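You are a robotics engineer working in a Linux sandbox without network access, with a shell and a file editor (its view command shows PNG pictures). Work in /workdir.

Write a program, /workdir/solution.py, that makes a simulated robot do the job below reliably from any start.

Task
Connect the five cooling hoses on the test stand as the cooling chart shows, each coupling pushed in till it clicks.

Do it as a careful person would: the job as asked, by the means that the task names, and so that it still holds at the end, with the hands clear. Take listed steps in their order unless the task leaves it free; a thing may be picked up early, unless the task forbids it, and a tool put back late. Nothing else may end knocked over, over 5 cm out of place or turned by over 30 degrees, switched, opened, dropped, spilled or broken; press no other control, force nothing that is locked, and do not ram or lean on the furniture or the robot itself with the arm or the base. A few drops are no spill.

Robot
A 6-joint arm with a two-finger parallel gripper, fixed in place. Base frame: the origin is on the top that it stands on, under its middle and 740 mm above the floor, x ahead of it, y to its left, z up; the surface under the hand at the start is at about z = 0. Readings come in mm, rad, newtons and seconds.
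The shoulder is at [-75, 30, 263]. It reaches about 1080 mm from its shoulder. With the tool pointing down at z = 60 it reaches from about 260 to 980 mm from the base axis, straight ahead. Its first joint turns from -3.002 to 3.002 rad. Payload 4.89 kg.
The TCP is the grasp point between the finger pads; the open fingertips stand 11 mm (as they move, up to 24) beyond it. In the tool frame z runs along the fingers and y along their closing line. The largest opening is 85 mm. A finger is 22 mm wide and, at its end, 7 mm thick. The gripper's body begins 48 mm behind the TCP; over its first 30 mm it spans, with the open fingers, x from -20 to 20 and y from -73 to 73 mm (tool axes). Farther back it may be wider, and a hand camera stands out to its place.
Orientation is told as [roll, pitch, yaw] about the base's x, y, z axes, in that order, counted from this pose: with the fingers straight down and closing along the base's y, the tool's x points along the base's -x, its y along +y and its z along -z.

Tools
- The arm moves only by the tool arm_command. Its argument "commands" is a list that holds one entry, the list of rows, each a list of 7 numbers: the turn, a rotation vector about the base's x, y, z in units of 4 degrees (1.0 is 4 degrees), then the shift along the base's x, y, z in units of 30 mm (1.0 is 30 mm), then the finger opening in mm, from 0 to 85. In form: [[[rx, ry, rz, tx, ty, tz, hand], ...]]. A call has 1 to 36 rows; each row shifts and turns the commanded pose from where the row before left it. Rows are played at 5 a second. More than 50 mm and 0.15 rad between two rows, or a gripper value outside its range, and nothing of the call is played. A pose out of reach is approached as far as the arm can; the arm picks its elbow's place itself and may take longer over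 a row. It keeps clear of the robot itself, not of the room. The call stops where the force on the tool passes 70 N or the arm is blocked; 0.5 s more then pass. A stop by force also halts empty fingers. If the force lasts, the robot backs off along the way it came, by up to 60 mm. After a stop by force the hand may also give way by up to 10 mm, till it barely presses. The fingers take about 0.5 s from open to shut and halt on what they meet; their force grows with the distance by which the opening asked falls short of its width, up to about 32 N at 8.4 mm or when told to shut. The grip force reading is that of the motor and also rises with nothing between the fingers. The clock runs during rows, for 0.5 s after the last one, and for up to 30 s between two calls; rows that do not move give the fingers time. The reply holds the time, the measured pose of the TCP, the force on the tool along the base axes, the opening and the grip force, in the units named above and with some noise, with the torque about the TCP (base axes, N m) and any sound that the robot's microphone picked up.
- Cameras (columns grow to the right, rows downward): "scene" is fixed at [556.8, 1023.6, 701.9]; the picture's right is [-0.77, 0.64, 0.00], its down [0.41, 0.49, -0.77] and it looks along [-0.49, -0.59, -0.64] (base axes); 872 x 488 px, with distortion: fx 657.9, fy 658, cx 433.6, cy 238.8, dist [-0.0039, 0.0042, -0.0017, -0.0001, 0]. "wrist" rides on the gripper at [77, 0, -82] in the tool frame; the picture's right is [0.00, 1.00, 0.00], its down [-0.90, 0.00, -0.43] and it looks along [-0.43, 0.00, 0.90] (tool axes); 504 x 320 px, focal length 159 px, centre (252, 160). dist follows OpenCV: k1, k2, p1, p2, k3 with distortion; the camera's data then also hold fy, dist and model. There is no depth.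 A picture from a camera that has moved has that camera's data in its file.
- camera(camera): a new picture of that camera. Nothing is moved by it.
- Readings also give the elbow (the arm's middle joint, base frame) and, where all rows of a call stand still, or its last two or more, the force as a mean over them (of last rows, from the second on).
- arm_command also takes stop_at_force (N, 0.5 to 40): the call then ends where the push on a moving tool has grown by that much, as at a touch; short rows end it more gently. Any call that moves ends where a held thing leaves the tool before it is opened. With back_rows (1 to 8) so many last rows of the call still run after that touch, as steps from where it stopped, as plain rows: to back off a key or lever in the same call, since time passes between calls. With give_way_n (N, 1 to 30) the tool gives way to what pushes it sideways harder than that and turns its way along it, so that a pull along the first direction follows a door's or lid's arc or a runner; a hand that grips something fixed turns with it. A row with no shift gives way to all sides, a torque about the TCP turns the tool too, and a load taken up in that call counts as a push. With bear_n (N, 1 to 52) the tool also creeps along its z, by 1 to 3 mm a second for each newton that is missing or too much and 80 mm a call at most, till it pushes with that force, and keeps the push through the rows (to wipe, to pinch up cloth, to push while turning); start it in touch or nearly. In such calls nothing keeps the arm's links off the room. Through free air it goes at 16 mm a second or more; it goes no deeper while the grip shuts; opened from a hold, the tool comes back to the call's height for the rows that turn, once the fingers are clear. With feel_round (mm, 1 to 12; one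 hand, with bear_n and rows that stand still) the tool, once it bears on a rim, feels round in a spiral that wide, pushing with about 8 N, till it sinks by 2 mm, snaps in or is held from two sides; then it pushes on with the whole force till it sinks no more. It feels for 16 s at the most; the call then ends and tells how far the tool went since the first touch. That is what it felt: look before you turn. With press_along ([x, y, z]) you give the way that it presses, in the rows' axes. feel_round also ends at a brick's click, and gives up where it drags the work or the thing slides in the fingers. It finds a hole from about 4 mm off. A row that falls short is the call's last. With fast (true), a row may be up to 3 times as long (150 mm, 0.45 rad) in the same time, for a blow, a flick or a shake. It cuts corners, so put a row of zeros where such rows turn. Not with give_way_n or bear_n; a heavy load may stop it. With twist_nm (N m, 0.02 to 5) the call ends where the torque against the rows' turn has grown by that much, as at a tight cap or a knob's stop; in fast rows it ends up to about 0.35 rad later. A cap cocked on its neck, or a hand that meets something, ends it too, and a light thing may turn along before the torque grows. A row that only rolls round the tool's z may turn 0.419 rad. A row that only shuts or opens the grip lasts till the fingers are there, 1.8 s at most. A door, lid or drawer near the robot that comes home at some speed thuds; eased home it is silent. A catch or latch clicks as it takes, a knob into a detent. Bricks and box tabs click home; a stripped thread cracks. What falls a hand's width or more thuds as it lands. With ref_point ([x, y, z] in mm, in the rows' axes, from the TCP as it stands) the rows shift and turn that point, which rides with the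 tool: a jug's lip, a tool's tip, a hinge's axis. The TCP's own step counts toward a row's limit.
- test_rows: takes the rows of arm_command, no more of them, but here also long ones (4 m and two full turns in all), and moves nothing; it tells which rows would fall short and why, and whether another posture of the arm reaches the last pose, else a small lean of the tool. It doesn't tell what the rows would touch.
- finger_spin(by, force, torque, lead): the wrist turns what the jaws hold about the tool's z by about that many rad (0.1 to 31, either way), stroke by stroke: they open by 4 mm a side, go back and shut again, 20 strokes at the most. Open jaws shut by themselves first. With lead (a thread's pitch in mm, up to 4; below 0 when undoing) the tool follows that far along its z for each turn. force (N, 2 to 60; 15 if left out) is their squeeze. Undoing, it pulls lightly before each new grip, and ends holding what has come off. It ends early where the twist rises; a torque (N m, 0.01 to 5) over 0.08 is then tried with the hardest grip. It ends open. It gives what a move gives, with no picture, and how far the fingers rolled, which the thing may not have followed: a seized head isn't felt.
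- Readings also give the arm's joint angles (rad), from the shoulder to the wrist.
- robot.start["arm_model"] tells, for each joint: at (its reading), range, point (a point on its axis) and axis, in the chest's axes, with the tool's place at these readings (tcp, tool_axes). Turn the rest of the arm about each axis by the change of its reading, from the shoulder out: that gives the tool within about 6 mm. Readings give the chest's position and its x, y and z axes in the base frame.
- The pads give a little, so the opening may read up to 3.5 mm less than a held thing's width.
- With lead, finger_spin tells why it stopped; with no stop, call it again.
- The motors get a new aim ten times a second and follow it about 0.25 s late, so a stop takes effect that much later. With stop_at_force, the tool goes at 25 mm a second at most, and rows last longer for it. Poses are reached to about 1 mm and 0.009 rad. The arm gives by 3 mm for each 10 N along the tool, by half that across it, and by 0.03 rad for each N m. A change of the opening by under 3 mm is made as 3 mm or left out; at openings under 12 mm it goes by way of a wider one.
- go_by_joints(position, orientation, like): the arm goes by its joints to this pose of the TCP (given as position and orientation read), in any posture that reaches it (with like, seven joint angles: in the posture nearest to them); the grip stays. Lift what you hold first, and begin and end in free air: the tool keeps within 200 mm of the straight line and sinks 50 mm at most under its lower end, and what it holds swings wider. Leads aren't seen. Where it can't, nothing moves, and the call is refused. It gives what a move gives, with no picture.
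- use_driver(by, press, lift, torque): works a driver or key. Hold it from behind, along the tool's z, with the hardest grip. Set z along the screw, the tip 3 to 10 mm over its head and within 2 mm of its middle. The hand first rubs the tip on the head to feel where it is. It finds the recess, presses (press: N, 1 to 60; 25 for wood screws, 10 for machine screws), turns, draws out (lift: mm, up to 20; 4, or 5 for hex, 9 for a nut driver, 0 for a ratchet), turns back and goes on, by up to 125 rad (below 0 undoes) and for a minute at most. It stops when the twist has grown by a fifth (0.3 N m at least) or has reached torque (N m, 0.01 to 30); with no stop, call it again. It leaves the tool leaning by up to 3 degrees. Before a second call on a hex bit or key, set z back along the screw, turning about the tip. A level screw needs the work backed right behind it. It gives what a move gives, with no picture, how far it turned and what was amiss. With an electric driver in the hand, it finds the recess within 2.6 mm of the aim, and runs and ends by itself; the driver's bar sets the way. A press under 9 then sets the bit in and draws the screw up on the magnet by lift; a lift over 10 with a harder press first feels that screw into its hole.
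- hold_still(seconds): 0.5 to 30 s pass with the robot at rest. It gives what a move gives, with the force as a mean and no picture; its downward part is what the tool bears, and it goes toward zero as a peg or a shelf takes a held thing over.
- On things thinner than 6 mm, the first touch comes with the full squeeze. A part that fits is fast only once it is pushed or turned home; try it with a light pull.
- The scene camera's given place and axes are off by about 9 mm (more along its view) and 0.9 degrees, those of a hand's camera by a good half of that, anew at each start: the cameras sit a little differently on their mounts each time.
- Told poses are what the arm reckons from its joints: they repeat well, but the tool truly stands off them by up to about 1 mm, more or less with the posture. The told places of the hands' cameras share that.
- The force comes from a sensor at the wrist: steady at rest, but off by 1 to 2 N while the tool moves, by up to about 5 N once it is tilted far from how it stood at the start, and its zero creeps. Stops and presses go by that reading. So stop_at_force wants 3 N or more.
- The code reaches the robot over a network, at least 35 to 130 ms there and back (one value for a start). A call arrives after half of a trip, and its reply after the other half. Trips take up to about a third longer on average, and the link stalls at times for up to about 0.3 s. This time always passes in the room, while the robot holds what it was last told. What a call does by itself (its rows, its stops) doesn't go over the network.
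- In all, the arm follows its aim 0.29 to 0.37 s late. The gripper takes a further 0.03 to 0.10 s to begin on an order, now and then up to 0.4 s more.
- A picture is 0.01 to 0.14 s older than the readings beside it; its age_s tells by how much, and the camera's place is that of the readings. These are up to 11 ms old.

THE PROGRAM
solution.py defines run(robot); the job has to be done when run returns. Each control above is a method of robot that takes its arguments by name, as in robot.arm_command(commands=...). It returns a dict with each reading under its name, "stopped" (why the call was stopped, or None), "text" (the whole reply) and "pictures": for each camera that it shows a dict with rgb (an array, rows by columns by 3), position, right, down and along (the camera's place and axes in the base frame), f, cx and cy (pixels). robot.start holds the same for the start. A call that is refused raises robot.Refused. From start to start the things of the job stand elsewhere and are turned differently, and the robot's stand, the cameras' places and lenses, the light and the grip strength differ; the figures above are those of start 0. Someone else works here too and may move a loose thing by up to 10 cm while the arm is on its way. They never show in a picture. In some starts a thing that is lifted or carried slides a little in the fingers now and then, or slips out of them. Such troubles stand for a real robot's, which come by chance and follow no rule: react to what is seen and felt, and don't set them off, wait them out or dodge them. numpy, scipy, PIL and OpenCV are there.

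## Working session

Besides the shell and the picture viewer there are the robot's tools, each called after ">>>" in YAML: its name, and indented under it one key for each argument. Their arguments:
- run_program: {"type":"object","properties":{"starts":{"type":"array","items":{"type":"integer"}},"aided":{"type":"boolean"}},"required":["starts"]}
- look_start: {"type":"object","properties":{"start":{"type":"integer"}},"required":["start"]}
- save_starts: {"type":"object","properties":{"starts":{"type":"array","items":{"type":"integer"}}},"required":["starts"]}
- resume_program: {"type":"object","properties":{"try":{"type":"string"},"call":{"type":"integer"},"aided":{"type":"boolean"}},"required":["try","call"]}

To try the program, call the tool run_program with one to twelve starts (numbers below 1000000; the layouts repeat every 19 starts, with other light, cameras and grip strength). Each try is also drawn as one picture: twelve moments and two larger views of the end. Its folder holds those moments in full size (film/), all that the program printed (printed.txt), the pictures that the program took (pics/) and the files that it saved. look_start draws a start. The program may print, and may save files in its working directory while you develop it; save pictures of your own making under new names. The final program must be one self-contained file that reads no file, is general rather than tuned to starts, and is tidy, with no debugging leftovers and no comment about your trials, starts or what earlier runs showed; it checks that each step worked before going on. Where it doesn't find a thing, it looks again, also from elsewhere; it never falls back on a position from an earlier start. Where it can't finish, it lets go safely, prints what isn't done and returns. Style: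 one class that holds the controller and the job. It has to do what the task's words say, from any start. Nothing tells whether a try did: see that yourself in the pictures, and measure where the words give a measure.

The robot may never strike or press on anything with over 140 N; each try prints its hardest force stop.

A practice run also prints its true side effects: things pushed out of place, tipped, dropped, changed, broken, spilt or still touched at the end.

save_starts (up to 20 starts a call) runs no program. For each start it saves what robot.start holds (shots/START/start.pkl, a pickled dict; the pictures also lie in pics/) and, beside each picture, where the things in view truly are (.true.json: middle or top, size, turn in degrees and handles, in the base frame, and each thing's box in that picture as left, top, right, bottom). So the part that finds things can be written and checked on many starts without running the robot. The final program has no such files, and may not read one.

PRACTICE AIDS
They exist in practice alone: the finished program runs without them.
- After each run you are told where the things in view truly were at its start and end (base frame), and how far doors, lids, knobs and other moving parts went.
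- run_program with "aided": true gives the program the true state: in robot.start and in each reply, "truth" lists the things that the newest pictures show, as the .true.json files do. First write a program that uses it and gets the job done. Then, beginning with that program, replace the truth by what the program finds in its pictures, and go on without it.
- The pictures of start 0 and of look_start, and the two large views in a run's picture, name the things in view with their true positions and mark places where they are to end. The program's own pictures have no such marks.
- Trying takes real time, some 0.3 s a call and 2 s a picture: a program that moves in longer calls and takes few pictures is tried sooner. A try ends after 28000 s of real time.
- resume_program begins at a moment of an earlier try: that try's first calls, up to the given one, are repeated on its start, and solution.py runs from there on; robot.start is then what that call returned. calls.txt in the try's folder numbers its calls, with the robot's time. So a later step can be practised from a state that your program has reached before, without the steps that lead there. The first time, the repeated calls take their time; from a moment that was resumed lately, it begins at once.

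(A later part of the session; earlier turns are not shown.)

View /workdir/runs/022_start305/film.png

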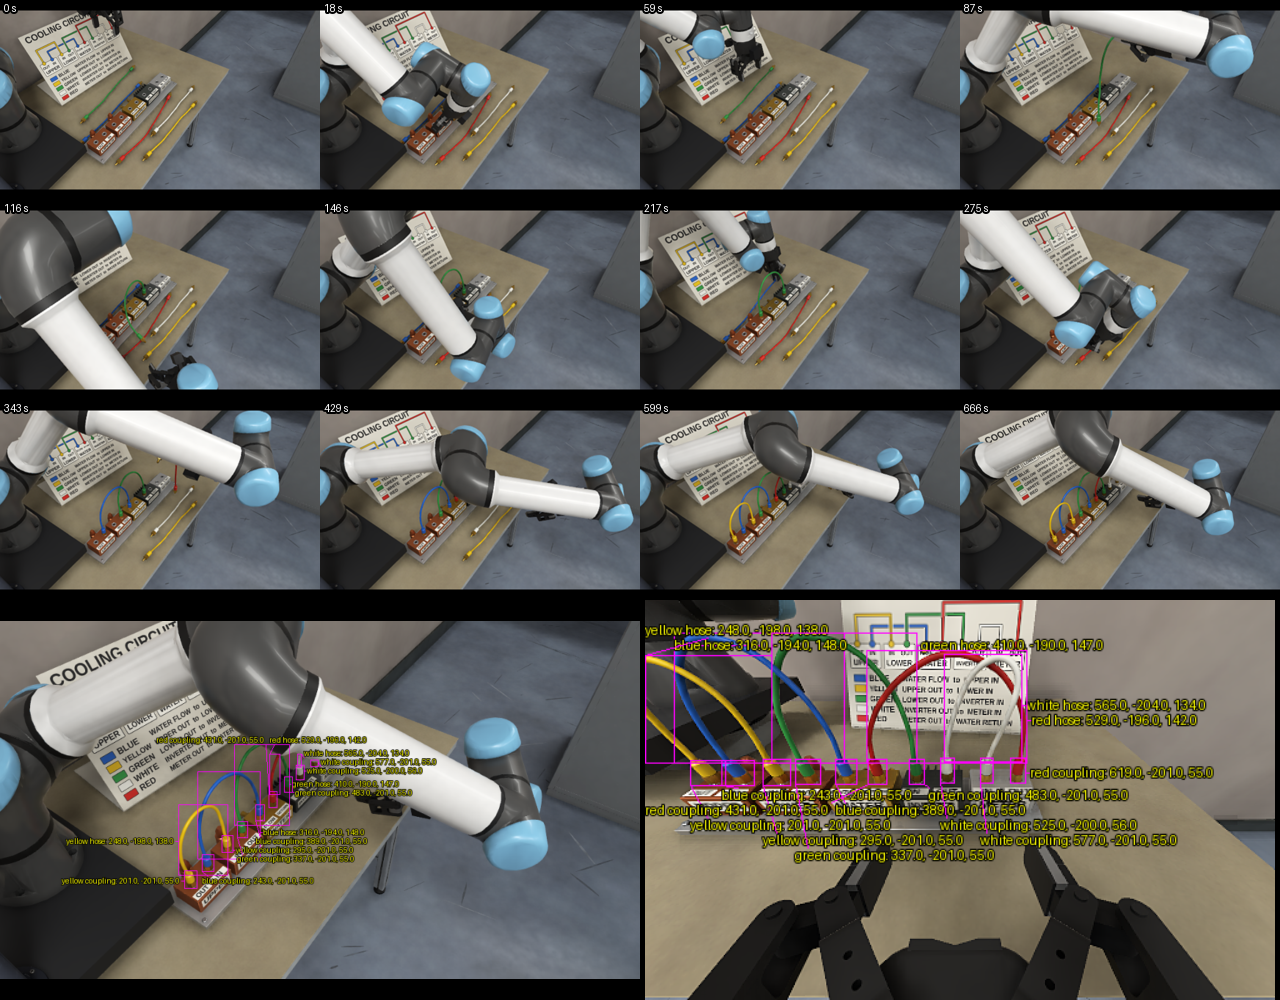

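```bash
cd /workdir && sed -n 1150,1480p solution.py
```

```text
        """Points along the middle of a hose, as far as the hull shows it."""
        sure = hull.sure[..., COLOURS.index(colour)]
        labels, _ = ndimage.label(ndimage.binary_dilation(sure > 0.45), np.ones((3, 3, 3)))
        sizes = np.bincount(labels[sure > 0.45], minlength=labels.max() + 1)
        chosen = (sure > 0.45) & (sizes[labels] >= 14)
        points, weights = np.float64(hull.points[chosen]), sure[chosen] ** 3
        if not len(points):
            return points
        tree = spatial.cKDTree(points)
        for _ in range(2):
            points = np.array([np.average(tree.data[near], axis=0, weights=weights[near])
                               for near in tree.query_ball_point(points, 9.5)])
        return points[np.unique(np.round(points / 2.5), axis=0, return_index=True)[1]]

    def traced(self, colour, points):
        """Of the points that look like a hose, the run that joins its couplings, or that hangs on its one coupling."""
        anchors = ([end.centre - 12 * end.axis for end in self.ends if end.colour == colour]
                   + [self.port(number) + UP * (SEATED + 12) for number in self.plugged
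                      if self.plugged[number] == colour])
        if not anchors or not len(points):
            return points
        points = np.vstack(anchors[:2] + [points])
        hops = spatial.distance.cdist(points, points)
        if len(anchors) == 1:
            labels = sparse.csgraph.connected_components(hops < 16)[1]
            return points[labels == labels[0]]
        before = sparse.csgraph.dijkstra(hops ** 2 + 9, indices=0, return_predecessors=True)[1]
        run, at = [], 1
        while at:
            hop = hops[at, before[at]]
            run.append(np.linspace(points[at], points[before[at]], int(hop / 3) + 2)[:-1 if hop < 60 else 1])
            at = before[at]
        return np.vstack(run)

    def map_hoses(self, views, colours, box=BENCH):
        """Notes where the hoses run inside a box, and where the loose couplings of some of them are."""
        def inside(points):
            local = self.on_stand(points)
            return ((local > box[::2]) & (local < box[1::2])).all(-1)

        hull = self.hull(views, box)
        found = self.couplings(views, hull, colours)
        self.ends = found + [end for end in self.ends if end.colour not in colours and self.open_ports(end.colour)]
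        for colour, points in self.lines.items():
            self.lines[colour] = self.traced(colour, np.vstack([points[~inside(points)], self.hose_line(hull, colour)]))
        return found

    def burden(self, colour):
        """How many other loose hoses lie on top of this one."""
        def between_couplings(name):
            points = self.lines[name]
            for end in self.ends:
                points = points[np.linalg.norm(points - end.centre, axis=1) > 20]
            return points

        own, count = between_couplings(colour), 0
        for other in COLOURS:
            points = between_couplings(other)
            if other != colour and len(self.open_ports(other)) == 2 and len(own) and len(points):
                distance = spatial.distance.cdist(own[:, :2], points[:, :2])
                if distance.min() < 9:
                    near = distance < distance.min() + 14
                    count += points[near.any(0), 2].mean() > own[near.any(1), 2].mean() + 2
        return count

    # ---------------------------------------------------------------- taking a coupling

    @staticmethod
    def holding(grip, centre, axis, side):
        """The tool pose at which the held coupling has this centre and axis, with the hand on the given side of it."""
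        rotation = axes(axis, side) @ axes(grip.axis, np.cross(grip.axis, (0, 1, 0))).T
        return centre - rotation @ grip.centre, rotation

    def grasp_poses(self, end):
        """Ways to have a sleeve between the pads, just behind the nut, with the fingertips clear of the bench."""
        shut = self.hand_boxes(15.0)
        frame = axes(end.axis, UP + 0.3 * self.front() * abs(end.axis[2]))
        for roll in np.radians([0] + [sign * k for k in (4, 8, 13, 20, *range(30, 181, 15)) for sign in (1, -1)]):
            side = frame @ heading(roll)
            for slant in np.radians([86, 80, 74, 66, 58]):
                axis = np.array([-np.sin(slant), 0, np.cos(slant)])
                for depth in (8.0, 6.0, 4.5, 3.2, 2.2, 1.2, 0.3):
                    grip = Record(colour=end.colour, axis=axis, centre=np.array([-11, 0, 23.7 - depth]) - 7.5 * axis)
                    pose = self.holding(grip, end.centre, end.axis, side)
                    heights = self.heights(pose, shut)
                    if heights[0] > 0.9 and heights[1:].min() > 2 and heights[4:].min() > 12:
                        yield Record(grip=grip, pose=pose, side=side, slant=slant, depth=depth)
                        break

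    def plan_grasp(self, end, near=None, loose=None):
        """The roomiest good grasp of a coupling, or None. With `near`, only grasps much like that one count."""
        solids = within(self.solids(), end.centre, 420)
        everything = self.obstacles(end) if loose is None else np.vstack([self.solids(), loose, self.arches(end)])
        loose = within(self.loose_things(end) if loose is None else loose, end.centre, 300)
        upright = turn(unit(np.cross(end.axis, -UP)) * np.arccos(np.clip(-end.axis[2], -1, 1)))
        options = []
        for grasp in self.grasp_poses(end):
            if near is not None and np.linalg.norm(turn_between(near.pose[1], grasp.pose[1])) > 0.3:
                continue
            twist = np.arccos(np.clip(upright @ grasp.side @ self.front(), -1, 1))
            flaws = (1.2 * max(3.2 - grasp.depth, 0) + 6 * abs(grasp.slant - 1.35) + 1.5 * twist * (end.axis[2] < -0.5)
                     + 3 * abs(grasp.pose[1][2, 1]))
            repeats = sum(np.linalg.norm(end.centre - spot) < 15 and grasp.side @ side > 0.96
                          for spot, side in self.tried)
            options.append((flaws + (3 * repeats if near is None else 0), grasp))
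        best = None
        for flaws, grasp in sorted(options, key=lambda option: option[0]):
            if (best is not None and flaws > best.cost) or self.solve(grasp.pose) is None:
                continue
            for opening, offset in ((32, 0), (26, 0), (26, 2.5), (26, -2.5), (22, 0), (32, 5.5), (32, -5.5)):
                pose = shifted(grasp.pose, offset * grasp.pose[1][:, 1])
                boxes, way = self.hand_boxes(opening), [backed_off(pose, back) for back in (0, 12, 30, 60)]
                swept = boxes.copy()
                swept[0, 2] = 0
                room = min(self.gap(step, boxes, solids) for step in way)
                if room < 1.0 or self.heights(pose, boxes).min() < 0.6:
                    continue
                play = min(self.gap(step, swept, loose) for step in way)
                cost = (flaws + max(5 - room, 0) + 1.2 * max(3 - play, 0) + 2 * np.clip(-1 - play, 0, 3)
                        + 0.5 * max(7 - (opening - 17) / 2 + abs(offset), 0) + 0.15 * abs(offset))
                if (best is None or cost < best.cost) and self.passable(way[::3], 0.5, 0.0, solids, opening):
                    ready = next((step for step in (backed_off(pose, back) for back in (55, 75, 100, 130, 170))
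                                  if self.passable([step], obstacles=everything, opening=opening)), None)
                    if ready is not None or near is not None:
                        best = Record(**{**vars(grasp), "pose": pose}, opening=opening, cost=cost, end=end, ready=ready)
        return best

    @staticmethod
    def settled(centre, axis, toward):
        """Corrects a fit: a low coupling lies flat on the bench; of any other the tip seems too far from the viewer."""
        middle = centre + 13 * axis
        if middle[2] < 9 and abs(axis[2]) < 0.15:
            middle[2], axis = 7.2, unit(axis * (1, 1, 0))
        else:
            axis = unit(axis + 0.05 * toward)
        return middle - 13 * axis, axis

    def look_closely(self, grasp):
        """Measures the coupling afresh, from aside and from just before the grasp, and returns the grasp to make."""
        end, ready, views = grasp.end, grasp.ready, []
        self.opening = 45.0
        for swing in ((0.55, 0, 0), (-0.55, 0, 0), (0, 0.5, 0), (0, -0.5, 0), (0.35, 0, 0), (-0.35, 0, 0)):
            spin = turn(ready[1] @ swing)
            aside = backed_off((end.centre + spin @ (ready[0] - end.centre), spin @ ready[1]), 10)
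            if len(views) < 2 and self.travel(aside):
                views.append(self.snap())
        self.opening = float(grasp.opening)
        if not self.travel(ready, end):
            raise Setback(f"no clear way to the {end.colour} coupling")
        views.append(self.snap())
        seen = self.fit_coupling(views, end.colour, end.centre, end.axis, rounds=3)
        last = self.patch(views[-1], end.colour, seen.centre, seen.axis)
        still_there = np.zeros(3) if last is None else self.matches([last], seen.centre, seen.axis)
        if seen.score < 0.3 or (still_there[0] < 0.6 and still_there.prod() < 0.09):
            raise Setback(f"the {end.colour} coupling is not where it was seen")
        end.centre, end.axis = self.settled(seen.centre, seen.axis, -ready[1][:, 2])
        better = self.plan_grasp(end, grasp)
        if better is None:
            raise Setback(f"no room to take the {end.colour} coupling")
        return better

    def take(self, grasp):
        """Closes the fingers on a coupling."""
        colour = grasp.grip.colour
        self.opening = float(grasp.opening)
        self.move([backed_off(grasp.pose, 45), backed_off(grasp.pose, 24)])
        short = max(self.feel(grasp.pose, 3.0, 6), (grasp.pose[0] - self.position) @ grasp.pose[1][:, 2] - 1)
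        if short > 2.0:
            self.play([backed_off(grasp.pose, 55)])
            raise Setback(f"the fingers stopped {short:.0f} mm short of the {colour} coupling")
        self.set_opening(0)
        self.held, self.way_back = grasp.grip, []
        self.lines[colour] = np.zeros((0, 3))
        self.ends = [end for end in self.ends if end.colour != colour]
        if not 13.0 < self.width < (15.4 if self.setbacks[colour] < 4 else 18.3):
            raise Setback(f"the fingers did not close on the {colour} coupling alone")

    def let_go(self):
        """Opens the fingers a little and draws them straight back, as far as the arm has room."""
        self.held = None
        self.set_opening(max(self.width + 11, 26))
        way = [backed_off(self.aim, back) for back in (10, 20, 30, 52, 75)]
        self.play(takewhile(lambda pose: self.passable([pose], -4.0, 0.0, self.fixtures, arm_margin=-2.0), way))

    def put_down(self):
        """Brings what is held back to the bench, feeling for it at the last, and lets go of it there."""
        if self.way_back and self.width > 2.5:
            free = list(takewhile(lambda pose: np.linalg.norm(pose[0] - self.way_back[-1][0]) > 70, self.way_back))
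            if not self.play(free):
                self.play(self.way_back[len(free):], stop_at_force=12)
        self.let_go()

    # ---------------------------------------------------------------- pushing a coupling into the open

    def shoves(self, end):
        """Ways to move a coupling over the bench: its shift, and where fingertips may bear as (point, their height)."""
        across = unit(np.cross(UP, end.axis))
        heights = [max(end.centre[2] + offset, 2.5) for offset in (-4.5, -1, 1.5, 2.7, 3.8)]
        tube = self.lines[end.colour]
        reach = np.linalg.norm(tube - end.centre, axis=1)
        tube = [tube[np.argmin(np.abs(reach - far))] for far in (35, 55, 80) if (np.abs(reach - far) < 4).any()]
        for way in (across, -across):
            flank = [(end.centre + along * end.axis - NUT[2] * way, height) for height in heights for along in (3, 12)]
            hose = [(point - HOSE_RADIUS * way, max(min(point[2], end.centre[2]) - 6, 1.5)) for point in tube]
            for distance in (22, 32, 48, 68):
                yield distance * way, flank[:4] + hose + flank[4:]
        heel = [(end.centre + SLEEVE[0] * end.axis + aside * across, height, True)
                for aside in (0, 4, -4) for height in heights[3:]]
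        for distance in (30, 55, 90, 140):
            yield distance * np.cross(across, UP), heel

    def fingertip_poses(self, way, point, height, level=False):
        """Poses with the shut fingertips at this height, just short of a point that they are to push along `way`.

        With `level`, the edge that pushes is kept level, as it has to be to catch a sleeve above its hose.
        """
        corners, sideways = lattice([-11, 11], [-7, 7], [23.7]), np.cross(UP, way)
        leans = sorted(lattice([0.15, 0, 0.35, -0.25, 0.6], [0] if level else [0, 0.25, -0.25, 0.5, -0.5]),
                       key=lambda lean: abs(lean - (0.1, 0)).sum())
        for (back, aside), x in product(leans, (way, -way, sideways, -sideways)):
            rotation = axes(-UP - np.tan(back) * way + np.tan(aside) * sideways, x)
            tips = corners @ rotation.T
            leading = tips[np.argsort(tips @ way)[2:]]
            if leading[:, 2].min() - tips[:, 2].min() < 3.5:
                edge = leading.mean(0)
                for standoff in (2.5, 5.0):
                    yield (point - edge - standoff * way) * (1, 1, 0) + (height - tips[:, 2].min()) * UP, rotation

    def plan_push(self, end):
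        """How the shut fingertips can push a hemmed-in coupling to where it is easy to take, or None."""
        solids, others = within(self.solids(), end.centre, 500), self.loose_things(end, whole=True)
        things = np.vstack([within(self.obstacles(end), end.centre, 250), coupling_balls(end.centre, end.axis)])
        self.opening = 0.0
        boxes, options, failures = self.hand_boxes(0.0), [], 0
        for shift, spots in self.shoves(end):
            moved = Record(colour=end.colour, centre=end.centre + shift, axis=end.axis)
            track = np.linspace(end.centre + shift / 3, moved.centre, 8) + 8 * end.axis
            on_bench = self.on_stand(moved.centre)[1] > self.edge + 30
            if on_bench and spatial.distance.cdist(track, solids[:, :3]).min() > 7:
                grasp = self.plan_grasp(moved, loose=others)
                if grasp is not None:
                    lengthwise = abs(unit(shift) @ end.axis)
                    options.append((grasp.cost + np.linalg.norm(shift) / 40 + lengthwise, shift, spots))
        for cost, shift, spots in sorted(options, key=lambda option: option[0]):
            for before in (pose for spot in spots for pose in self.fingertip_poses(unit(shift), *spot)):
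                if self.gap(before, boxes, things) < 0.6 or self.gap(backed_off(before, 10), boxes, things) < 0.6:
                    continue
                after = shifted(before, shift + 3 * unit(shift))
                steps = self.polyline([backed_off(before, 70), before, after, backed_off(after, 70)], step=15.0)
                if not self.passable(steps, 0.6, 1.0, solids):
                    continue
                if self.reachable(steps, later=True):
                    for ready in (backed_off(before, back) for back in (70, 110, 160)):
                        if self.route(ready, end) is not None:
                            return Record(cost=cost, ready=ready, before=before, after=after)
                failures += 1
                if failures == 12:
                    return None
                if failures % 3 == 0:
                    break
        return None

    def push_aside(self, end, push):
        before, after, self.opening = push.before, push.after, 0.0
        if not self.travel(push.ready, end):
            raise Setback(f"no clear way to push the {end.colour} coupling")
        self.move([backed_off(before, 22)])
        short = self.feel(before, 2.5, 5)
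        if short < 3:
            self.feel(backed_off(after, short + 0.5 * (short > 0)), 2.0, 14)
        self.play([backed_off(shifted(self.aim, -2 * unit(after[0] - before[0])), 15), backed_off(self.aim, 70)])

    # ---------------------------------------------------------------- bringing it to its port

    def carry(self, poses):
        """Moves with a coupling in the fingers, and fails if it is lost on the way."""
        stopped = self.play(poses)
        self.way_back = self.came[::-1] + self.way_back
        if self.width < 12.5:
            raise Setback(f"the {self.held.colour} coupling slipped out of the fingers")
        if stopped:
            raise Setback(f"carrying ended early ({stopped})")

    def eased(self, grip, poses, step=24.0):
        """The way through these poses with a gentle start and stop, so that a hanging hose hardly swings."""
        fine = [poses[0]] + self.polyline(poses, step=step / 12, angle=0.1 / 12, about=grip.centre)
        count = int(np.ceil(len(fine) / 12 * 1.3)) + 2
        pace = np.cumsum(np.minimum(np.sin(np.pi * (np.arange(count) + 0.5) / count) * 2.2, 1))
        return [fine[int(round(share))] for share in pace / pace[-1] * (len(fine) - 1)]

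    def over_port(self, grip, number, side, height, before=0.0):
        """The pose with the held coupling upright and its tip this high over a port, or that far in front of it."""
        centre = self.port(number) + UP * (STEM[1] + height) + before * self.front()
        return self.holding(grip, centre, -UP, side)

    def side_for(self, grip, number, way):
        """From which side the hand can plug into a port, or None; it leans away from where the hose runs (way: +-1)."""
        solids, boxes = self.solids(), self.hand_boxes(27)
        for yaw in sorted(np.arange(-48, 49, 8), key=lambda yaw: abs(yaw + 7 * way)):
            side = turn(UP * np.radians(yaw)) @ self.front()
            poses = [self.over_port(grip, number, side, *place) for place in ((45, 75), (8, 0), (-17, 0))]
            poses.append(backed_off(poses[-1], 75))
            if (min(self.gap(pose, boxes, solids) for pose in poses) > 2 and self.passable(poses, 2.0, 15.0, solids)
                    and self.reachable(poses, later=True)):
                return side
        return None

    def landings(self, colour, number, way, others):
        """Clear spots in front of the stand, toward a hose's other port, on which to stand its free end; best first."""
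        spots = lattice(PORT_S[number] + way * np.arange(70, 200, 8), np.arange(-175, -95, 6), [0])
        span = np.hypot(spots[:, 0] - PORT_S[number], spots[:, 1])
        things = np.vstack([others, self.mount])
        room = spatial.distance.cdist(self.world(spots)[:, :2], things[:, :2]) - things[:, 3]
        mount = room[:, -len(self.mount):].min(1)
        merit = (np.minimum(room.min(1), 22) - np.abs(span - 0.25 * HOSE_LENGTH[colour] - 100) / 2.5
                 - np.abs(spots[:, 1] + 125) / 5 - np.maximum(self.edge + 60 - spots[:, 1], 0)
                 - np.maximum(110 - mount, 0) / 2)
        for _ in range(3):
            best = spots[np.argmax(merit)]
            merit[np.linalg.norm(spots - best, axis=1) < 30] = -np.inf
            yield self.world(best)

    def crossings(self, start, goal, others):
        """Ways from start to goal for the tip of a hanging hose, as (height, waypoints), the best first."""
        things = np.vstack([balls(self.world(box_skin((-36, 454, -40, 50, 0, 62), 20)), 0), self.arches(), others])
        (s0, t0, _), (s1, t1, _) = self.on_stand(start), self.on_stand(goal)
        options = []
        for points in [[(s0, t0), (s1, t1)]] + [[(s0, t0), (s, t0), (s, t1), (s1, t1)] for s in range(60, 480, 40)]:
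            points = self.world(np.column_stack([points, np.zeros(len(points))]))
            track = np.vstack([np.linspace(a, b, 20) for a, b in zip(points, points[1:])])
            near = spatial.distance.cdist(things[:, :2], track[:, :2]).min(1) < 40 + things[:, 3]
```

```bash
cd /workdir && sed -n 1480,1809p solution.py; ls runs/022_start305; head -20 runs/022_start305/calls.txt
```

```text
            near = spatial.distance.cdist(things[:, :2], track[:, :2]).min(1) < 40 + things[:, 3]
            height = (things[near, 2] + things[near, 3]).max(initial=0) + 25
            options.append((height + 0.15 * np.linalg.norm(np.diff(points, axis=0), axis=1).sum(), height, points))
        return [option[1:] for option in sorted(options, key=lambda option: option[0])]

    def hanging(self, grip, spot, along, side, height):
        """The pose at which the held hose hangs over toward `along`, with its free tip this high over a spot."""
        lean = turn(np.cross(UP, along) * HANG_LEAN)
        centre = spot - HANG_OUT * along + UP * (HOSE_LENGTH[grip.colour] - HANG_SHORT + height)
        return self.holding(grip, centre, -lean @ UP, lean @ side)

    def flights(self, end, grip, number, side, way):
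        """Ways to take a hanging hose across to a spot in front, the best first: (spot, poses across, poses down)."""
        along, before = way * self.stand.rotation[:, 0], self.over_port(grip, number, side, 45, 75)
        far = next((other.centre for other in self.ends if other.colour == end.colour and other is not end),
                   end.centre - HOSE_LENGTH[end.colour] * end.axis)
        solids, others, options = self.solids(), self.loose_things(end, whole=True), []
        for rank, spot in enumerate(self.landings(end.colour, number, way, others)):
            crossings = self.crossings((end.centre + far) / 2, spot, others)[:5]
            for yaw in (0, 0.45, -0.45, 0.8, -0.8):
                aside = turn(UP * yaw) @ side
                landed = self.hanging(grip, spot, along, aside, -15)
                if not self.passable(self.polyline([shifted(landed, 40 * UP), landed, before]), 4.0, 15.0, solids):
                    continue
                for (detour, (height, track)), spin in product(enumerate(crossings), (0, 0.7, -0.7)):
                    sides = [turn(UP * spin) @ aside] + [aside] * (len(track) - 1)
                    hung = [self.hanging(grip, point, along, hand, height) for point, hand in zip(track, sides)]
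                    cost = 1.5 * rank + 2 * abs(yaw) + 0.3 * detour + 3 * abs(spin)
                    options.append((cost, spot, hung, [hung[-1], landed, before]))
        return [option[1:] for option in sorted(options, key=lambda option: option[0])]

    def plan_first_end(self, grasp):
        """How to lift a hose clear, stand its free end on the bench in front and bring the held end before its port."""
        end, grip = grasp.end, grasp.grip
        way = 1 if end.axis @ self.stand.rotation[:, 0] < 0 else -1
        number = self.circuit[end.colour][way < 0]
        side = self.side_for(grip, number, way)
        if side is None:
            return None
        lifted, solids = shifted(grasp.pose, 40 * unit(UP + grasp.side)), self.solids()
        lift = self.eased(grip, [grasp.pose, lifted], 14.0)
        obstacles = np.vstack([solids, self.loose_things(end, whole=True), self.arches()])

        def plans():
            flights = (flight for flight in self.flights(end, grip, number, side, way)
                       if all(self.passable([pose], 4.0, 15.0, obstacles) for pose in flight[1]))
            for (spot, hung, landing), upright in product(islice(flights, 30), (0, 150, 250)):
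                over = self.eased(grip, [lifted, raised_to(lifted, upright)] + hung)
                down = self.eased(grip, landing, 16.0)
                high = [pose for pose in over if pose[0][2] > lifted[0][2] + 60]
                if self.passable(over + down, 4.0, 15.0, solids) and self.passable(high, 0.0, 15.0, obstacles):
                    yield Record(number=number, side=side, legs=(lift, over + hung[-1:] * 5, down), spot=spot)

        return next((plan for plan in islice(plans(), 5) if self.reachable(sum(plan.legs, []), later=True)), None)

    def plan_second_end(self, grasp):
        """How to carry a hose's free end along the front of the stand to its port."""
        end, grip = grasp.end, grasp.grip
        number = self.open_ports(end.colour)[0]
        side = self.side_for(grip, number, 1 if number == self.circuit[end.colour][0] else -1)
        if side is None:
            return None
        lifted = shifted(grasp.pose, UP * max(30, (70 if self.on_stand(end.centre)[1] < -45 else 130) - end.centre[2]))
        lift, before = self.eased(grip, [grasp.pose, lifted], 14.0), self.over_port(grip, number, side, 25, 75)
        for obstacles in (np.vstack([self.solids(), self.arches(end)]), self.solids()):
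            for height in (0, 130, 170, 210):
                over = self.eased(grip, [lifted, raised_to(lifted, height), raised_to(before, height), before], 20.0)
                if self.passable(over, 3.0, 10.0, obstacles) and self.reachable(lift + over, later=True):
                    return Record(number=number, side=side, legs=(lift, over), spot=end.centre * (1, 1, 0))
        return None

    def plan_carry(self, grasp):
        """The port for a coupling that is taken this way, and the way there; None if there is none."""
        opening, self.opening = self.opening, 0.0
        plan = (self.plan_first_end if len(self.open_ports(grasp.end.colour)) == 2 else self.plan_second_end)(grasp)
        self.opening = opening
        return plan

    def bring(self, plan):
        self.free_end[self.held.colour] = plan.spot
        for leg in plan.legs:
            self.carry(leg)

    def plan_laying(self):
        """A way to hang the held hose free and lay it in front of the stand, the way that it bends now; or None."""
        grip, length = self.held, HOSE_LENGTH[self.held.colour]
        way = np.sign((self.free_end[grip.colour] - self.position) @ self.stand.rotation[:, 0])
        others, solids = np.vstack([self.loose_things(), self.mount]), self.solids()
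        others[:, 2] = 0
        options = []
        for s, t in lattice(np.arange(0, 461, 20), np.arange(self.edge + 45, -94, 10)):
            if 0 <= s + way * length <= 460:
                near, far = self.world([[s, t, 0], [s + way * length, t, 0]])
                rooms = [min(clearance(balls([spot], 0), others), 35) for spot in (near, far)]
                options.append((abs(t + 130) / 8 - rooms[0] - rooms[1] / 2, near, unit(far - near)))
        for _, spot, along in sorted(options, key=lambda option: option[0])[:20]:
            flat = self.holding(grip, spot + 28 * UP, -along, UP)
            high = shifted(flat, (length - 130) * along + length * UP)
            up = self.eased(grip, [self.aim, raised_to(self.aim, 0.7 * length), high])
            poses = up + [high] * 5 + self.eased(grip, [high, raised_to(flat, 90), flat], 16.0)
            if self.passable(poses, 4.0, 10.0, solids) and self.reachable(poses):
                return poses
        return None

    # ---------------------------------------------------------------- plugging it in

    def tip(self, pose):
        return pose[0] + pose[1] @ (self.held.centre + STEM[1] * self.held.axis)

    def depth_in(self, number):
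        """How far the held coupling's tip is below the mouth of a port, if it has not moved in the fingers."""
        return self.port(number)[2] - self.tip((self.position, self.rotation))[2]

    @staticmethod
    def rocked(pose, pivot, side, angle):
        """A pose turned about a pivot so that what is above the pivot comes toward the hand's side."""
        spin = turn(np.cross(UP, side) * angle)
        return pivot + spin @ (pose[0] - pivot), spin @ pose[1]

    def poke(self, number, side, above):
        """Lowers the tip from a pose over a port and, if it meets the bore, pushes it in; tells whether it met it.

        Each step gives way to what pushes sideways. Where the coupling binds, it is rocked while the push is kept up.
        """
        self.carry([above] * 3)
        idle, self.heard = self.force, ""
        self.feel(shifted(above, UP * (self.depth_in(number) - 8)), 1.5, 7)
        touch, rocks, tilt = self.depth_in(number), list(ROCKS), 0
        for step in range(24):
            push = self.force - idle
            depth = self.depth_in(number)
            if "snap" in self.heard or (push[2] > 25 and not rocks) or self.width < 12.5:
                break
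            if depth > (21 if push[2] > 4 else 15):
                break
            if step > 0 and push[2] > 11 and depth < min(touch + 1.0, 7.5):
                return False
            goal = shifted(self.aim, 0.1 * push * (1, 1, 0) - UP * np.interp(push[2], (20, 25, 34), (2, 0.8, 0)))
            if push[2] > 23 and rocks:
                angle = rocks.pop(0) - tilt
                turned = self.rocked(goal, self.tip(goal) + 4 * UP, side, np.radians(angle))
                if self.passable([turned], 0.0, 5.0, self.solids()):
                    goal, tilt = turned, tilt + angle
            self.play([goal])
        self.play([shifted(self.aim, (self.force - idle) * (0.1, 0.1, 0.18))])
        return True

    def plug(self, number, side):
        """Feels for a port's bore, pushes the held coupling in till it clicks, and lets go."""
        grip, height, jams = self.held, 14.0, 0
        before, way_back, hover = self.aim, self.way_back, self.over_port(grip, number, side, height)
        self.carry(self.eased(grip, [self.aim, self.over_port(grip, number, side, 20, 30), hover], 14.0))
        for away, sideways in POKES:
            above = shifted(self.over_port(grip, number, side, height), sideways * np.cross(UP, side) - away * side)
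            if not self.poke(number, side, self.rocked(above, self.tip(above), side, 0.012 * away)):
                height = 4 - self.depth_in(number)
            elif "snap" in self.heard:
                self.plugged[number] = grip.colour
                self.let_go()
                return
            else:
                jams += 1
            rise = self.port(number)[2] + height - self.tip(self.aim)[2]
            self.play(self.line(self.aim, shifted(self.aim, UP * rise), step=6.0))
            if jams == 2:
                break
        self.carry([hover, before])
        self.way_back = (len(self.open_ports(grip.colour)) == 2 and self.plan_laying()) or way_back
        raise Setback(f"the {grip.colour} coupling did not click into {PORT_NAMES[number]}")

    # ---------------------------------------------------------------- the job

    def open_ports(self, colour):
        return [number for number in self.circuit[colour] if number not in self.plugged]

    def glances(self):
        """Pictures in which to look for the stand: from where the hand is, then with it raised and turned."""
        yield self.snap("scene")
        yield self.snap()
        start = self.aim
        for spin in (0.0, 1.3, -1.3, 2.4, -2.4):
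            poses = self.line(self.aim, (raised_to(start, 370)[0], turn(UP * spin) @ start[1]))
            if self.reachable(poses):
                self.move(poses + poses[-1:])
                yield self.snap("scene")
                yield self.snap()

    def get_bearings(self):
        """Finds the stand and the chart, calibrates the hand camera on the ports and reads the chart."""
        self.opening = WIDE
        scene = next((view for view in self.glances() if self.spot_stand(view)), None)
        if scene is None:
            raise Setback("did not find the stand")
        if self.spot_chart(scene) and self.shoulder_room(self.chart) < 25:
            self.make_room()
        for view in self.look_round([(209, 20, 0, 45, 400, 80)]):
            self.spot_stand(view)
            self.spot_chart(view)
        views = self.look_round([(s, 0, azimuth, elevation, 180, PORT_Z) for s, azimuth, elevation in (
            (330, -45, 60), (330, 0, 80), (90, 0, 80), (90, 45, 60), (150, 80, 80), (330, 80, 80))])
        if not self.calibrate(views):
            raise Setback("did not make out the ports")
        self.balance_white(views)
        if not any(self.spot_chart(view) and self.read_chart(view) for view in self.chart_views()):
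            raise Setback("could not read the chart")

    def survey(self, colours):
        """Pictures the bench and finds the loose couplings of these hoses; after setbacks, from more places."""
        retry = int(max(self.setbacks[colour] for colour in colours))
        behind = retry or any(not len(self.lines[colour]) or (self.on_stand(self.lines[colour])[:, 1] > -30).any()
                              for colour in colours)
        places = [(330, -130, 0, 75, 250), (90, -130, 0, 75, 250), (130, -110, -15, 45, 280), (300, -110, 15, 45, 280)]
        if behind:
            self.find_chart()
            places += [(330, 100, 0, 80, 270), (90, 100, 0, 80, 270), (210, 100, 0, 108, 260)]
        if retry > 1:
            veer = (25, -25, 50, -50)[retry % 4]
            places += [(s, t, veer, 65, 240) for s, t in ((0, -110), (210, -110), (460, -110), (460, 100), (210, 100))]
        views = self.look_round(places)
        self.find_edge(views)
        self.ends = []
        return self.map_hoses(views, colours)

    def choose(self, ends):
        """The best next move: (end, grasp, None) to take a coupling, or (end, None, push) to push one into the open."""
        def handicap(end):
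            behind = any(other.colour == end.colour and self.on_stand(other.centre)[1] > 0 for other in ends)
            failures = sum(np.linalg.norm(end.centre - spot) < 15 for spot, _ in self.tried)
            return (20 * self.burden(end.colour) - 12 * behind + 4 * (end.colour == "white")
                    + 20 * max(0.5 - end.score, 0) + 5 * failures)

        best, hemmed_in = (np.inf, None), []
        for extra, end in sorted(((handicap(end), end) for end in ends), key=lambda option: option[0]):
            if extra < best[0]:
                grasp = self.plan_grasp(end)
                if grasp is not None and extra + grasp.cost < best[0] and self.plan_carry(grasp) is not None:
                    best = (extra + grasp.cost, (end, grasp, None))
                roomy = grasp is not None and grasp.cost < 5
                hemmed_in.append((extra + 5 + 2.5 * self.pushes[end.colour] + 15 * roomy, end))
        for extra, end in sorted(hemmed_in, key=lambda option: option[0]):
            push = self.plan_push(end) if extra + 2 < best[0] else None
            if push is not None and extra + push.cost < best[0]:
                best = (extra + push.cost, (end, None, push))
        if best[1] is None:
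            raise Setback("found no coupling that can be taken")
        return best[1]

    def plug_one(self, ends):
        """Takes the handiest of these couplings and plugs it in, or first pushes one into the open."""
        end, grasp, push = self.choose(ends)
        self.working_on = [end.colour]
        self.tried.append((end.centre, np.zeros(3) if grasp is None else grasp.side))
        if push is not None:
            self.pushes[end.colour] += 1
            self.setbacks[end.colour] += 0.4
            self.push_aside(end, push)
            return
        grasp = self.look_closely(grasp)
        plan = self.plan_carry(grasp)
        if plan is None:
            raise Setback(f"no clear way to carry the {end.colour} hose")
        self.take(grasp)
        self.bring(plan)
        self.plug(plan.number, plan.side)

    def find_free_end(self, colour):
        """Looks for the free end of a hose whose other end is home, first where it was left."""
        s, t, _ = self.on_stand(self.free_end[colour])
        views = self.look_round([(s, t, *direction, 230, 30) for direction in ((-30, 40), (0, 65), (30, 40))])
        ends = self.map_hoses(views, [colour], (s - 200, s + 200, BENCH[2], max(t + 100, -20), 0, 200))
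        ends = ends or self.survey([colour])
        if ends:
            self.free_end[colour] = ends[0].centre * (1, 1, 0)
        return ends

    def looks_plugged(self, views, number):
        """Whether the pictures show a sleeve of the right colour seated on a port."""
        colour, centre = self.plugged[number], self.port(number) + UP * SEATED
        shown = []
        for view in views:
            self.classify(view)
            spots = centre + np.outer([-6, -2, 2], UP) + 7 * unit((view.position - centre) * (1, 1, 0))
            if self.sample(view, view.free, spots).min() > 0.99:
                shown.append(self.sample(view, view.maps, spots)[:, COLOURS.index(colour)].mean())
        return max(shown, default=0) > 0.3

    def inspect(self):
        """Looks at all ports, and reopens the job where a port looks empty and its coupling is found lying loose."""
        views = self.look_round([(s, 0, 0, elevation, 260, 60) for s, elevation in ((80, 35), (210, 45), (340, 35))])
        for number in [number for number in self.plugged if not self.looks_plugged(views, number)]:
            for end in self.survey([self.plugged[number]]):
                self.free_end[self.plugged.pop(number)] = end.centre * (1, 1, 0)
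                return False
        return True

    def step(self):
        """Does the next part of the job; tells whether there is more to do."""
        if not self.circuit:
            self.working_on = list(COLOURS)
            self.get_bearings()
            self.setbacks = dict.fromkeys(COLOURS, 0)
        waiting = [colour for colour in COLOURS if self.open_ports(colour) and self.setbacks[colour] < PATIENCE]
        begun = [colour for colour in waiting if len(self.open_ports(colour)) == 1]
        self.working_on = begun[:1] or waiting or list(COLOURS)
        if begun:
            self.plug_one(self.find_free_end(begun[0]))
        elif waiting:
            self.plug_one(self.survey(waiting))
        elif self.inspect():
            self.put_chart_back()
            return False
        return True

    def work(self):
        while min(self.setbacks.values()) < PATIENCE and self.time < TIME_LIMIT:
            try:
                if not self.step():
                    break
            except (Setback, self.robot.Refused) as setback:
                print("Setback:", setback)
                for colour in self.working_on:
                    self.setbacks[colour] += 1
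                if self.held is not None:
                    self.put_down()
        missing = [name for number, name in enumerate(PORT_NAMES) if number not in self.plugged]
        print("Not connected: " + ", ".join(missing) if missing else "All five hoses are connected.")


def run(robot):
    HoseJob(robot).work()
calls.txt
film
film.png
pics
printed.txt
solution.py
1 0.1 s camera
2 2.8 s test_rows
3 7.2 s arm_command
4 7.3 s camera
5 9.6 s test_rows
6 12.9 s arm_command
7 13.0 s camera
8 13.1 s test_rows
9 15.6 s arm_command
10 15.7 s camera
11 15.8 s test_rows
12 17.9 s arm_command
13 18.0 s camera
14 18.1 s test_rows
15 20.6 s arm_command
16 20.7 s camera
17 20.8 s test_rows
18 23.3 s arm_command
19 23.4 s camera
20 23.5 s test_rows
```

```bash
cd /workdir && sed -n 518,850p solution.py
```

```text
    # ---------------------------------------------------------------- pictures

    def make_view(self, picture, wrist=True):
        rgb = np.asarray(picture["rgb"])
        told = np.column_stack([picture["right"], picture["down"], picture["along"]]).astype(float)
        view = Record(rgb=rgb, wrist=wrist, told=(np.array(picture["position"], float), told), focal=picture["f"],
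                      centre=np.array([picture["cx"], picture["cy"]], float) - 0.5, maps=None,
                      tool=(self.position, self.rotation), free=np.ones(rgb.shape[:2], np.float32))
        self.place_camera(view, self.lens_fault if wrist else np.zeros(6))
        if wrist:
            self.mask_hand(view)
        return view

    @staticmethod
    def place_camera(view, fault):
        view.position = view.told[0] + view.told[1] @ fault[:3]
        view.rotation = view.told[1] @ turn(fault[3:])

    def mask_hand(self, view):
        boxes = self.hand_boxes(self.width)
        for box in boxes[boxes[:, 5] > -80]:
            corners = lattice(box[:2], box[2:4], np.maximum(box[4:], -75))
            for side in (1, -1):
                pixels, _ = self.project(view, corners * (1, side, 1) @ self.rotation.T + self.position)
                cv2.fillConvexPoly(view.free, cv2.convexHull(np.round(pixels).astype(np.int32)), 0.0)

    def snap(self, camera="wrist"):
        return self.make_view(self.robot.camera(camera=camera)["pictures"][camera], camera == "wrist")

    @staticmethod
    def project(view, points):
        local = (points - view.position) @ view.rotation
        depth = local[..., 2]
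        pixels = local[..., :2] / np.maximum(depth, 1.0)[..., None] * view.focal + view.centre
        return np.clip(pixels, -5000, 5000), depth

    def sample(self, view, image, points):
        """The values of an image where these points appear; zero outside it."""
        pixels = self.project(view, points)[0].astype(np.float32)
        flat = pixels.reshape(-1, 2)
        padded = np.vstack([flat, np.zeros((256 - len(flat) % 256, 2), np.float32)]).reshape(-1, 256, 2)
        values = cv2.remap(image, padded, None, cv2.INTER_LINEAR, borderMode=cv2.BORDER_CONSTANT)
        return values.reshape((-1,) + image.shape[2:])[:len(flat)].reshape(pixels.shape[:-1] + image.shape[2:])

    def camera_pose(self, target, azimuth, elevation, distance, above=0.15):
        """The tool pose that shows a point from a direction; azimuth 0 is the stand's front.

        The point appears `above` rad over the picture's middle, clear of the fingers.
        """
        place, axes_on_tool = self.camera_on_tool
        azimuth += self.stand.yaw - np.pi / 2
        along = -heading(azimuth, elevation + above)
        camera = axes(along, heading(azimuth + np.pi / 2))
        rotation = camera @ axes_on_tool.T
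        return target + distance * heading(azimuth, elevation) - rotation @ place, rotation

    def look(self, target, choices):
        """Takes a picture of a point from the first of these (azimuth, elevation, distance) that the arm can take."""
        for azimuth, elevation, distance in choices:
            if self.travel(self.camera_pose(target, np.radians(azimuth), np.radians(elevation), distance)):
                return self.snap()
        return None

    def look_at(self, s, t, azimuth, elevation, distance, z=0.0):
        """A picture of a place in the stand frame, from about this direction, or None."""
        steps = ((1, 0), (1, -10 if elevation > 60 else 10), (0.5, 0), (1, (75 - elevation) * 0.7))
        return self.look(self.world([s, t, z]), [(azimuth * share, elevation + tilt, distance + back)
                                                 for back in (0, 40, 90) for share, tilt in steps])

    def look_round(self, places):
        """Pictures of all these places that the arm can show."""
        self.opening = WIDE
        return [view for view in (self.look_at(*place) for place in places) if view is not None]

    # ---------------------------------------------------------------- finding the stand

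    @staticmethod
    def tones(rgb):
        """Redness, yellowness and lightness, none of which changes its pattern with the exposure."""
        r, g, b = np.moveaxis(np.log(rgb.astype(np.float32) + 12), -1, 0)
        return np.stack([1.5 * (r - g), g - b, 0.6 * g], -1)

    def stand_pattern(self, pitch):
        s, t = np.meshgrid(np.arange(-21, 439, 1.0), np.arange(-33, 25, 1.0))
        rgb = np.full(s.shape + (3,), 70.0, np.float32)
        for block, colour in enumerate(BLOCK_RGB):
            rgb[np.abs(s - 94 * block - 21) < 42] = colour
        across = np.abs(s[..., None] - PORT_S).min(-1)
        rgb[(across < 18.5) & (np.abs(t + 24.5) < 6.5)] = 190
        rgb[np.hypot(across, t) < 9] = 130
        rgb[np.hypot(across, t) < 4] = 30
        return self.tones(cv2.resize(rgb, None, fx=1 / pitch, fy=1 / pitch, interpolation=cv2.INTER_AREA))

    def match_stand(self, view, middle, span, yaws, pitch):
        """Slides the pattern of the blocks over a top view; returns the best likeness and the stand's pose."""
        pattern, image = self.stand_pattern(pitch), self.tones(cv2.GaussianBlur(view.rgb, (0, 0), 0.8))
        s, t = np.arange(-span - 230, span + 230, pitch), np.arange(-span - 30, span + 30, pitch)
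        plane = np.stack(np.broadcast_arrays(s[None], t[:, None], 0.0), -1)
        best = (-1.0, None)
        for yaw in yaws:
            rotation = turn(UP * yaw)
            points = plane @ rotation.T + (middle[0], middle[1], PORT_Z)
            pixels = self.project(view, points)[0].astype(np.float32)
            top = cv2.remap(image, pixels, None, cv2.INTER_LINEAR, borderMode=cv2.BORDER_REPLICATE)
            likeness = cv2.matchTemplate(top, pattern, cv2.TM_CCOEFF_NORMED)
            _, score, _, (column, row) = cv2.minMaxLoc(likeness)
            if score > best[0]:
                corner = points[row, column] * (1, 1, 0)
                best = (score, self.stand_at(corner + rotation @ (21.5 - pitch / 2, 33.5 - pitch / 2, 0), yaw))
        return best

    @staticmethod
    def stand_at(origin, yaw, top=PORT_Z):
        return Record(origin=np.array([origin[0], origin[1], 0.0]), yaw=yaw, rotation=turn(UP * yaw), top=top)

    def spot_stand(self, view):
        """Takes the stand's pose from a picture that shows most of it; tells whether it did."""
        ahead = view.position + view.rotation[:, 2] * min(view.position[2] / max(-view.rotation[2, 2], 0.05), 1000)
        score, stand = self.match_stand(view, ahead, 480, np.radians(np.arange(0, 360, 3)), 5.0)
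        middle = stand.origin + stand.rotation[:, 0] * PORT_S.mean()
        score, stand = self.match_stand(view, middle, 30, stand.yaw + np.radians(np.arange(-3, 3.1, 0.5)), 2.0)
        if score < 0.5:
            return False
        self.stand = stand
        self.update_fixtures()
        return True

    def find_port(self, view, centre, span):
        """The pixel of the dark bore in its bright ring near a port's supposed place, or None."""
        steps = np.arange(-span - 8, span + 8.01, 0.5)
        points = centre + np.stack(np.broadcast_arrays(steps[None], steps[:, None], 0.0), -1)
        if np.linalg.norm(centre - view.position) > 300 or self.sample(view, view.free, points).min() < 0.99:
            return None
        patch = self.sample(view, view.rgb.min(2).astype(np.float32), points)
        radius = np.hypot(*np.meshgrid(np.arange(-8, 8.01, 0.5), np.arange(-8, 8.01, 0.5))).astype(np.float32)
        likeness = cv2.matchTemplate(patch, ramp(radius, 3.5, 5.5), cv2.TM_CCOEFF_NORMED, mask=np.float32(radius <= 8))
        likeness = np.nan_to_num(likeness, posinf=0, neginf=0)
        likeness = cv2.resize(likeness, None, fx=5, fy=5, interpolation=cv2.INTER_CUBIC)
        _, score, _, spot = cv2.minMaxLoc(likeness)
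        offset = (np.array(spot) - 2) / 10 - span
        return self.project(view, centre + np.append(offset, 0))[0] if score > 0.7 else None

    def calibrate(self, views):
        """Solves for the stand's pose and the hand camera's true seat from the ports in several pictures."""
        def adopt(values):
            self.stand, self.lens_fault = self.stand_at(values[:2], values[2], values[3]), values[4:]
            for view in views:
                self.place_camera(view, self.lens_fault)

        def misses(values):
            adopt(values)
            ports = [self.port(number) for number in range(10)]
            pixels = [self.project(view, ports[number])[0] - pixel for view, number, pixel in sightings]
            strain = (values[3:] - (PORT_Z, 0, 0, 0, 0, 0, 0)) / (0.6, 20, 20, 20, 0.03, 0.03, 0.03)
            return np.concatenate(pixels + [strain])

        values = np.array([*self.stand.origin[:2], self.stand.yaw, self.stand.top, *self.lens_fault])
        for span in (14, 5, 3):
            sightings = [(view, number, self.find_port(view, self.port(number), span))
                         for view in views for number in range(10)]
            sightings = [sighting for sighting in sightings if sighting[2] is not None]
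            if len(sightings) < 16:
                return False
            fit = optimize.least_squares(misses, values, loss="soft_l1", f_scale=0.5, x_scale="jac")
            values = fit.x
            adopt(values)
        self.update_fixtures()
        return np.median(np.abs(fit.fun)) < 0.5

    # ---------------------------------------------------------------- the chart

    @staticmethod
    def chart_points(places, spots):
        """Where spots (across, up) of the chart's face are when it stands at (x, y, yaw)."""
        places = np.asarray(places, float)[..., None, :]
        across, back = spots[:, 0], spots[:, 1] * np.cos(CHART_LEAN)
        cosine, sine = np.cos(places[..., 2]), np.sin(places[..., 2])
        x, y = places[..., 0] + across * cosine - back * sine, places[..., 1] + across * sine + back * cosine
        return np.stack(np.broadcast_arrays(x, y, 4 + spots[:, 1] * np.sin(CHART_LEAN)), -1)

    @staticmethod
    def chart_axes(place):
        """The directions across the chart, up its face and out of it."""
        return turn(UP * place[2]) @ turn([CHART_LEAN, 0, 0])

    def spot_chart(self, view):
        """Finds the chart as a pale board with colour where its keys and dots are; tells whether it did."""
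        rgb = view.rgb.astype(np.float32) * self.balance
        pale = np.log(rgb.min(2) + 12)
        vivid = ramp(1 - (rgb.min(2) + 8) / (rgb.max(2) + 8), 0.35, 0.6) * ramp(rgb.max(2), 25, 60)
        half, height = CHART_SIZE[0] / 2, CHART_SIZE[1]
        rim = np.array([(u, v, 0, side) for u in np.linspace(-190, 190, 8) for v, side in ((0, -1), (height, 1))]
                       + [(side * half, v, side, 0) for v in np.linspace(20, 280, 6) for side in (-1, 1)])
        marks = np.vstack([CHART_KEYS, CHART_DOTS])

        def likeness(places, blur):
            sigma = max(blur * view.focal / np.linalg.norm(view.position - self.world([209, 300, 130])), 0.4)
            maps = cv2.GaussianBlur(np.dstack([pale, vivid]), (0, 0), sigma)
            inside, outside = [self.chart_points(places, rim[:, :2] + rim[:, 2:] * side * (3 + blur))
                               for side in (-1, 1)]
            seen = self.sample(view, view.free, inside) * self.sample(view, view.free, outside) > 0.99
            edge = self.sample(view, maps, inside)[..., 0] - self.sample(view, maps, outside)[..., 0]
            colour = self.sample(view, maps, self.chart_points(places, marks))[..., 1]
            return (np.clip(edge / 0.25, -1, 1) * seen).mean(-1) + colour.mean(-1)

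        spots = lattice(np.arange(-50, 470, 10), np.arange(90, 400, 10), np.radians(np.arange(-48, 49, 4)))
        places = np.column_stack([self.world(spots * (1, 1, 0))[:, :2], spots[:, 2] + self.stand.yaw])
        for blur, step in ((6, 4.0), (3, 1.5), (1, 0.5)):
            scores = np.concatenate([likeness(part, blur) for part in np.array_split(places, 12)])
            places = places[np.argmax(scores)] + lattice(*[np.arange(-4, 5)] * 3) * step / (1, 1, 200)
        scores = likeness(places, 1)
        if scores.max() < 0.8:
            return False
        self.chart = places[np.argmax(scores)]
        self.update_fixtures()
        return True

    def read_chart(self, view):
        """Reads each port's colour off the diagram; tells whether that gave two ports for each hose."""
        patch = lattice([-2.5, 0, 2.5], [-2.5, 0, 2.5])
        rgb = view.rgb.astype(np.float32)
        paper = self.chart_points(self.chart, lattice(np.linspace(-180, 180, 25), np.linspace(10, 290, 25)))
        paper = self.sample(view, rgb, paper)
        paper = paper[(paper.min(1) > np.median(paper.min(1))) & (paper.max(1) < 250)]
        paper = np.median(paper, axis=0) if len(paper) > 20 else np.ones(3)
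        names = []
        for dot in CHART_DOTS:
            points = self.chart_points(self.chart, dot + patch)
            r, g, b = np.log(np.median(self.sample(view, rgb, points), axis=0) / paper + 1e-3)
            if self.sample(view, view.free, points).min() < 0.99:
                return False
            leads = {"blue": b - g, "green": g - max(r, b), "red": r - g - 0.2, "yellow": min(r, g) - b, "white": 0.22}
            names.append(max(leads, key=leads.get))
        if any(names.count(colour) != 2 for colour in COLOURS):
            return False
        self.circuit = {colour: [port for port, name in enumerate(names) if name == colour] for colour in COLOURS}
        return True

    # ---------------------------------------------------------------- keeping the shoulder off the chart

    def chart_views(self):
        """Pictures of the chart's face, from one direction after another."""
        self.opening = WIDE
        for choice in ((0, 35, 380), (0, 45, 420), (30, 45, 400), (-30, 45, 400), (0, 65, 400), (55, 55, 380),
                       (-55, 55, 380), (90, 65, 380), (-90, 65, 380), (120, 80, 380), (0, 85, 350)):
            middle = self.world([260, 280, 130])
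            if self.chart is not None:
                middle = self.chart_points(self.chart, CHART_MIDDLE)[0]
            view = self.look(middle, [choice])
            if view is not None:
                yield view

    def find_chart(self):
        return any(self.spot_chart(view) for view in self.chart_views())

    def shoulder_gaps(self, chart, pans):
        """How far the shoulder's housing stays from the chart at these angles of the first joint."""
        width, height = CHART_SIZE
        face = self.chart_points(chart, lattice(np.linspace(-width / 2, width / 2, 43), np.linspace(150, height, 16)))
        left, radius = SHOULDER_BALL
        return np.min([spatial.distance.cdist(self.arm.shoulder + share * left * heading(pans + np.pi / 2), face).min(1)
                       for share in (0.7, 1.0)], axis=0) - radius

    def shoulder_room(self, chart):
        """The least of those gaps while the arm works round the stand."""
        x, y, _ = (self.world(lattice([-40, 470], [-330, 120], [0])) - self.arm.shoulder).T
        pans = np.arctan2(y, x) - np.arcsin(np.minimum(self.arm.side / np.hypot(x, y), 1))
        return self.shoulder_gaps(chart, np.linspace(pans.min(), pans.max(), 60)).min()

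    def mind_shoulder(self):
        """Limits the first joint to the angles that it can get to without the shoulder nearing the chart."""
        pans, now = np.linspace(-np.pi, np.pi, 361), self.joints[0]
        margin = min(18, self.shoulder_gaps(self.chart, np.array([now]))[0] - 2)
        barred = pans[self.shoulder_gaps(self.chart, pans) < margin]
        self.pan_range = (barred[barred < now].max(initial=-np.pi), barred[barred > now].min(initial=np.pi))

    def chart_grip(self, chart, height, tilt, flip):
        """The pose with the pads on both faces of the chart, at its far edge."""
        side, (across, up, normal) = self.far_side(), self.chart_axes(chart).T
        point = self.chart_points(chart, np.array([[side * (CHART_SIZE[0] / 2 - 4), height]]))[0] - 2 * normal
        return point, axes(-np.cos(tilt) * side * across - np.sin(tilt) * up, flip * up)

    def plan_slide(self, targets):
        """The first of these places to which the hand can slide the chart, with the poses before and after, or None."""
        for target in targets:
            afterward = np.vstack([self.mount, self.chart_balls(target)])
            for grip in lattice([62, 54, 75, 95, 125], [0.64, 0.6, 0.7, 0.56, 0.52, 0.48, 0.42], [1, -1]):
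                first, last = self.chart_grip(self.chart, *grip), self.chart_grip(target, *grip)
                come, leave = backed_off(first, 42), backed_off(last, 42)
                way = self.polyline([come, first, last, leave], step=20.0)
                if (self.passable([come, first], 0.0, 12.0) and self.passable([last, leave], 0.0, 12.0, afterward)
                        and self.passable(way, 0.0, 12.0, self.mount) and self.route(come, margin=0.0) is not None
                        and self.reachable(way, later=True)):
                    return target, first, last
        return None

    def slide_chart(self, targets):
        """Takes the chart by its far edge and slides it to one of these places, if the arm can."""
        self.opening = 45.0
        plan = self.plan_slide(targets)
        if plan is None or not self.travel(backed_off(plan[1], 42), margin=0.0):
            return
        target, first, last = plan
        if self.feel(first, 5.0, 4) < 12:
            self.set_opening(0)
            stopped = self.play(self.line(self.aim, last, step=4.0, angle=0.02), stop_at_force=25)
            if self.width > 1.5:
                left = np.linalg.norm(last[0] - self.position) / np.linalg.norm(last[0] - first[0]) if stopped else 0
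                self.chart = target + min(left, 1) * (self.chart - target)
                self.update_fixtures()
            self.set_opening(45)
        self.play(self.line(self.aim, backed_off(self.aim, 42), step=12.0))

    def far_side(self):
        """Which way along the stand leads away from the robot."""
        return np.sign(PORT_S.mean() - self.on_stand(self.arm.shoulder)[0])

    def make_room(self):
        """Slides the chart a little away from the robot if it stands where the shoulder has to swing."""
        for _ in range(3):
            self.mind_shoulder()
            self.find_chart()
            if self.shoulder_room(self.chart) > 0:
                break
            self.mind_shoulder()
            if self.chart_home is None:
                self.chart_home = self.chart
            away, skew = self.far_side() * self.stand.rotation[:2, 0], self.chart[2] - self.stand.yaw
            targets = [self.chart + (*(distance * away), -share * skew)
                       for distance in range(20, 150, 10) for share in (0, 1, 1.4)]
            self.slide_chart([place for place in targets if self.shoulder_room(place) > 14][:9])
        self.pan_range = (-np.pi, np.pi)
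```

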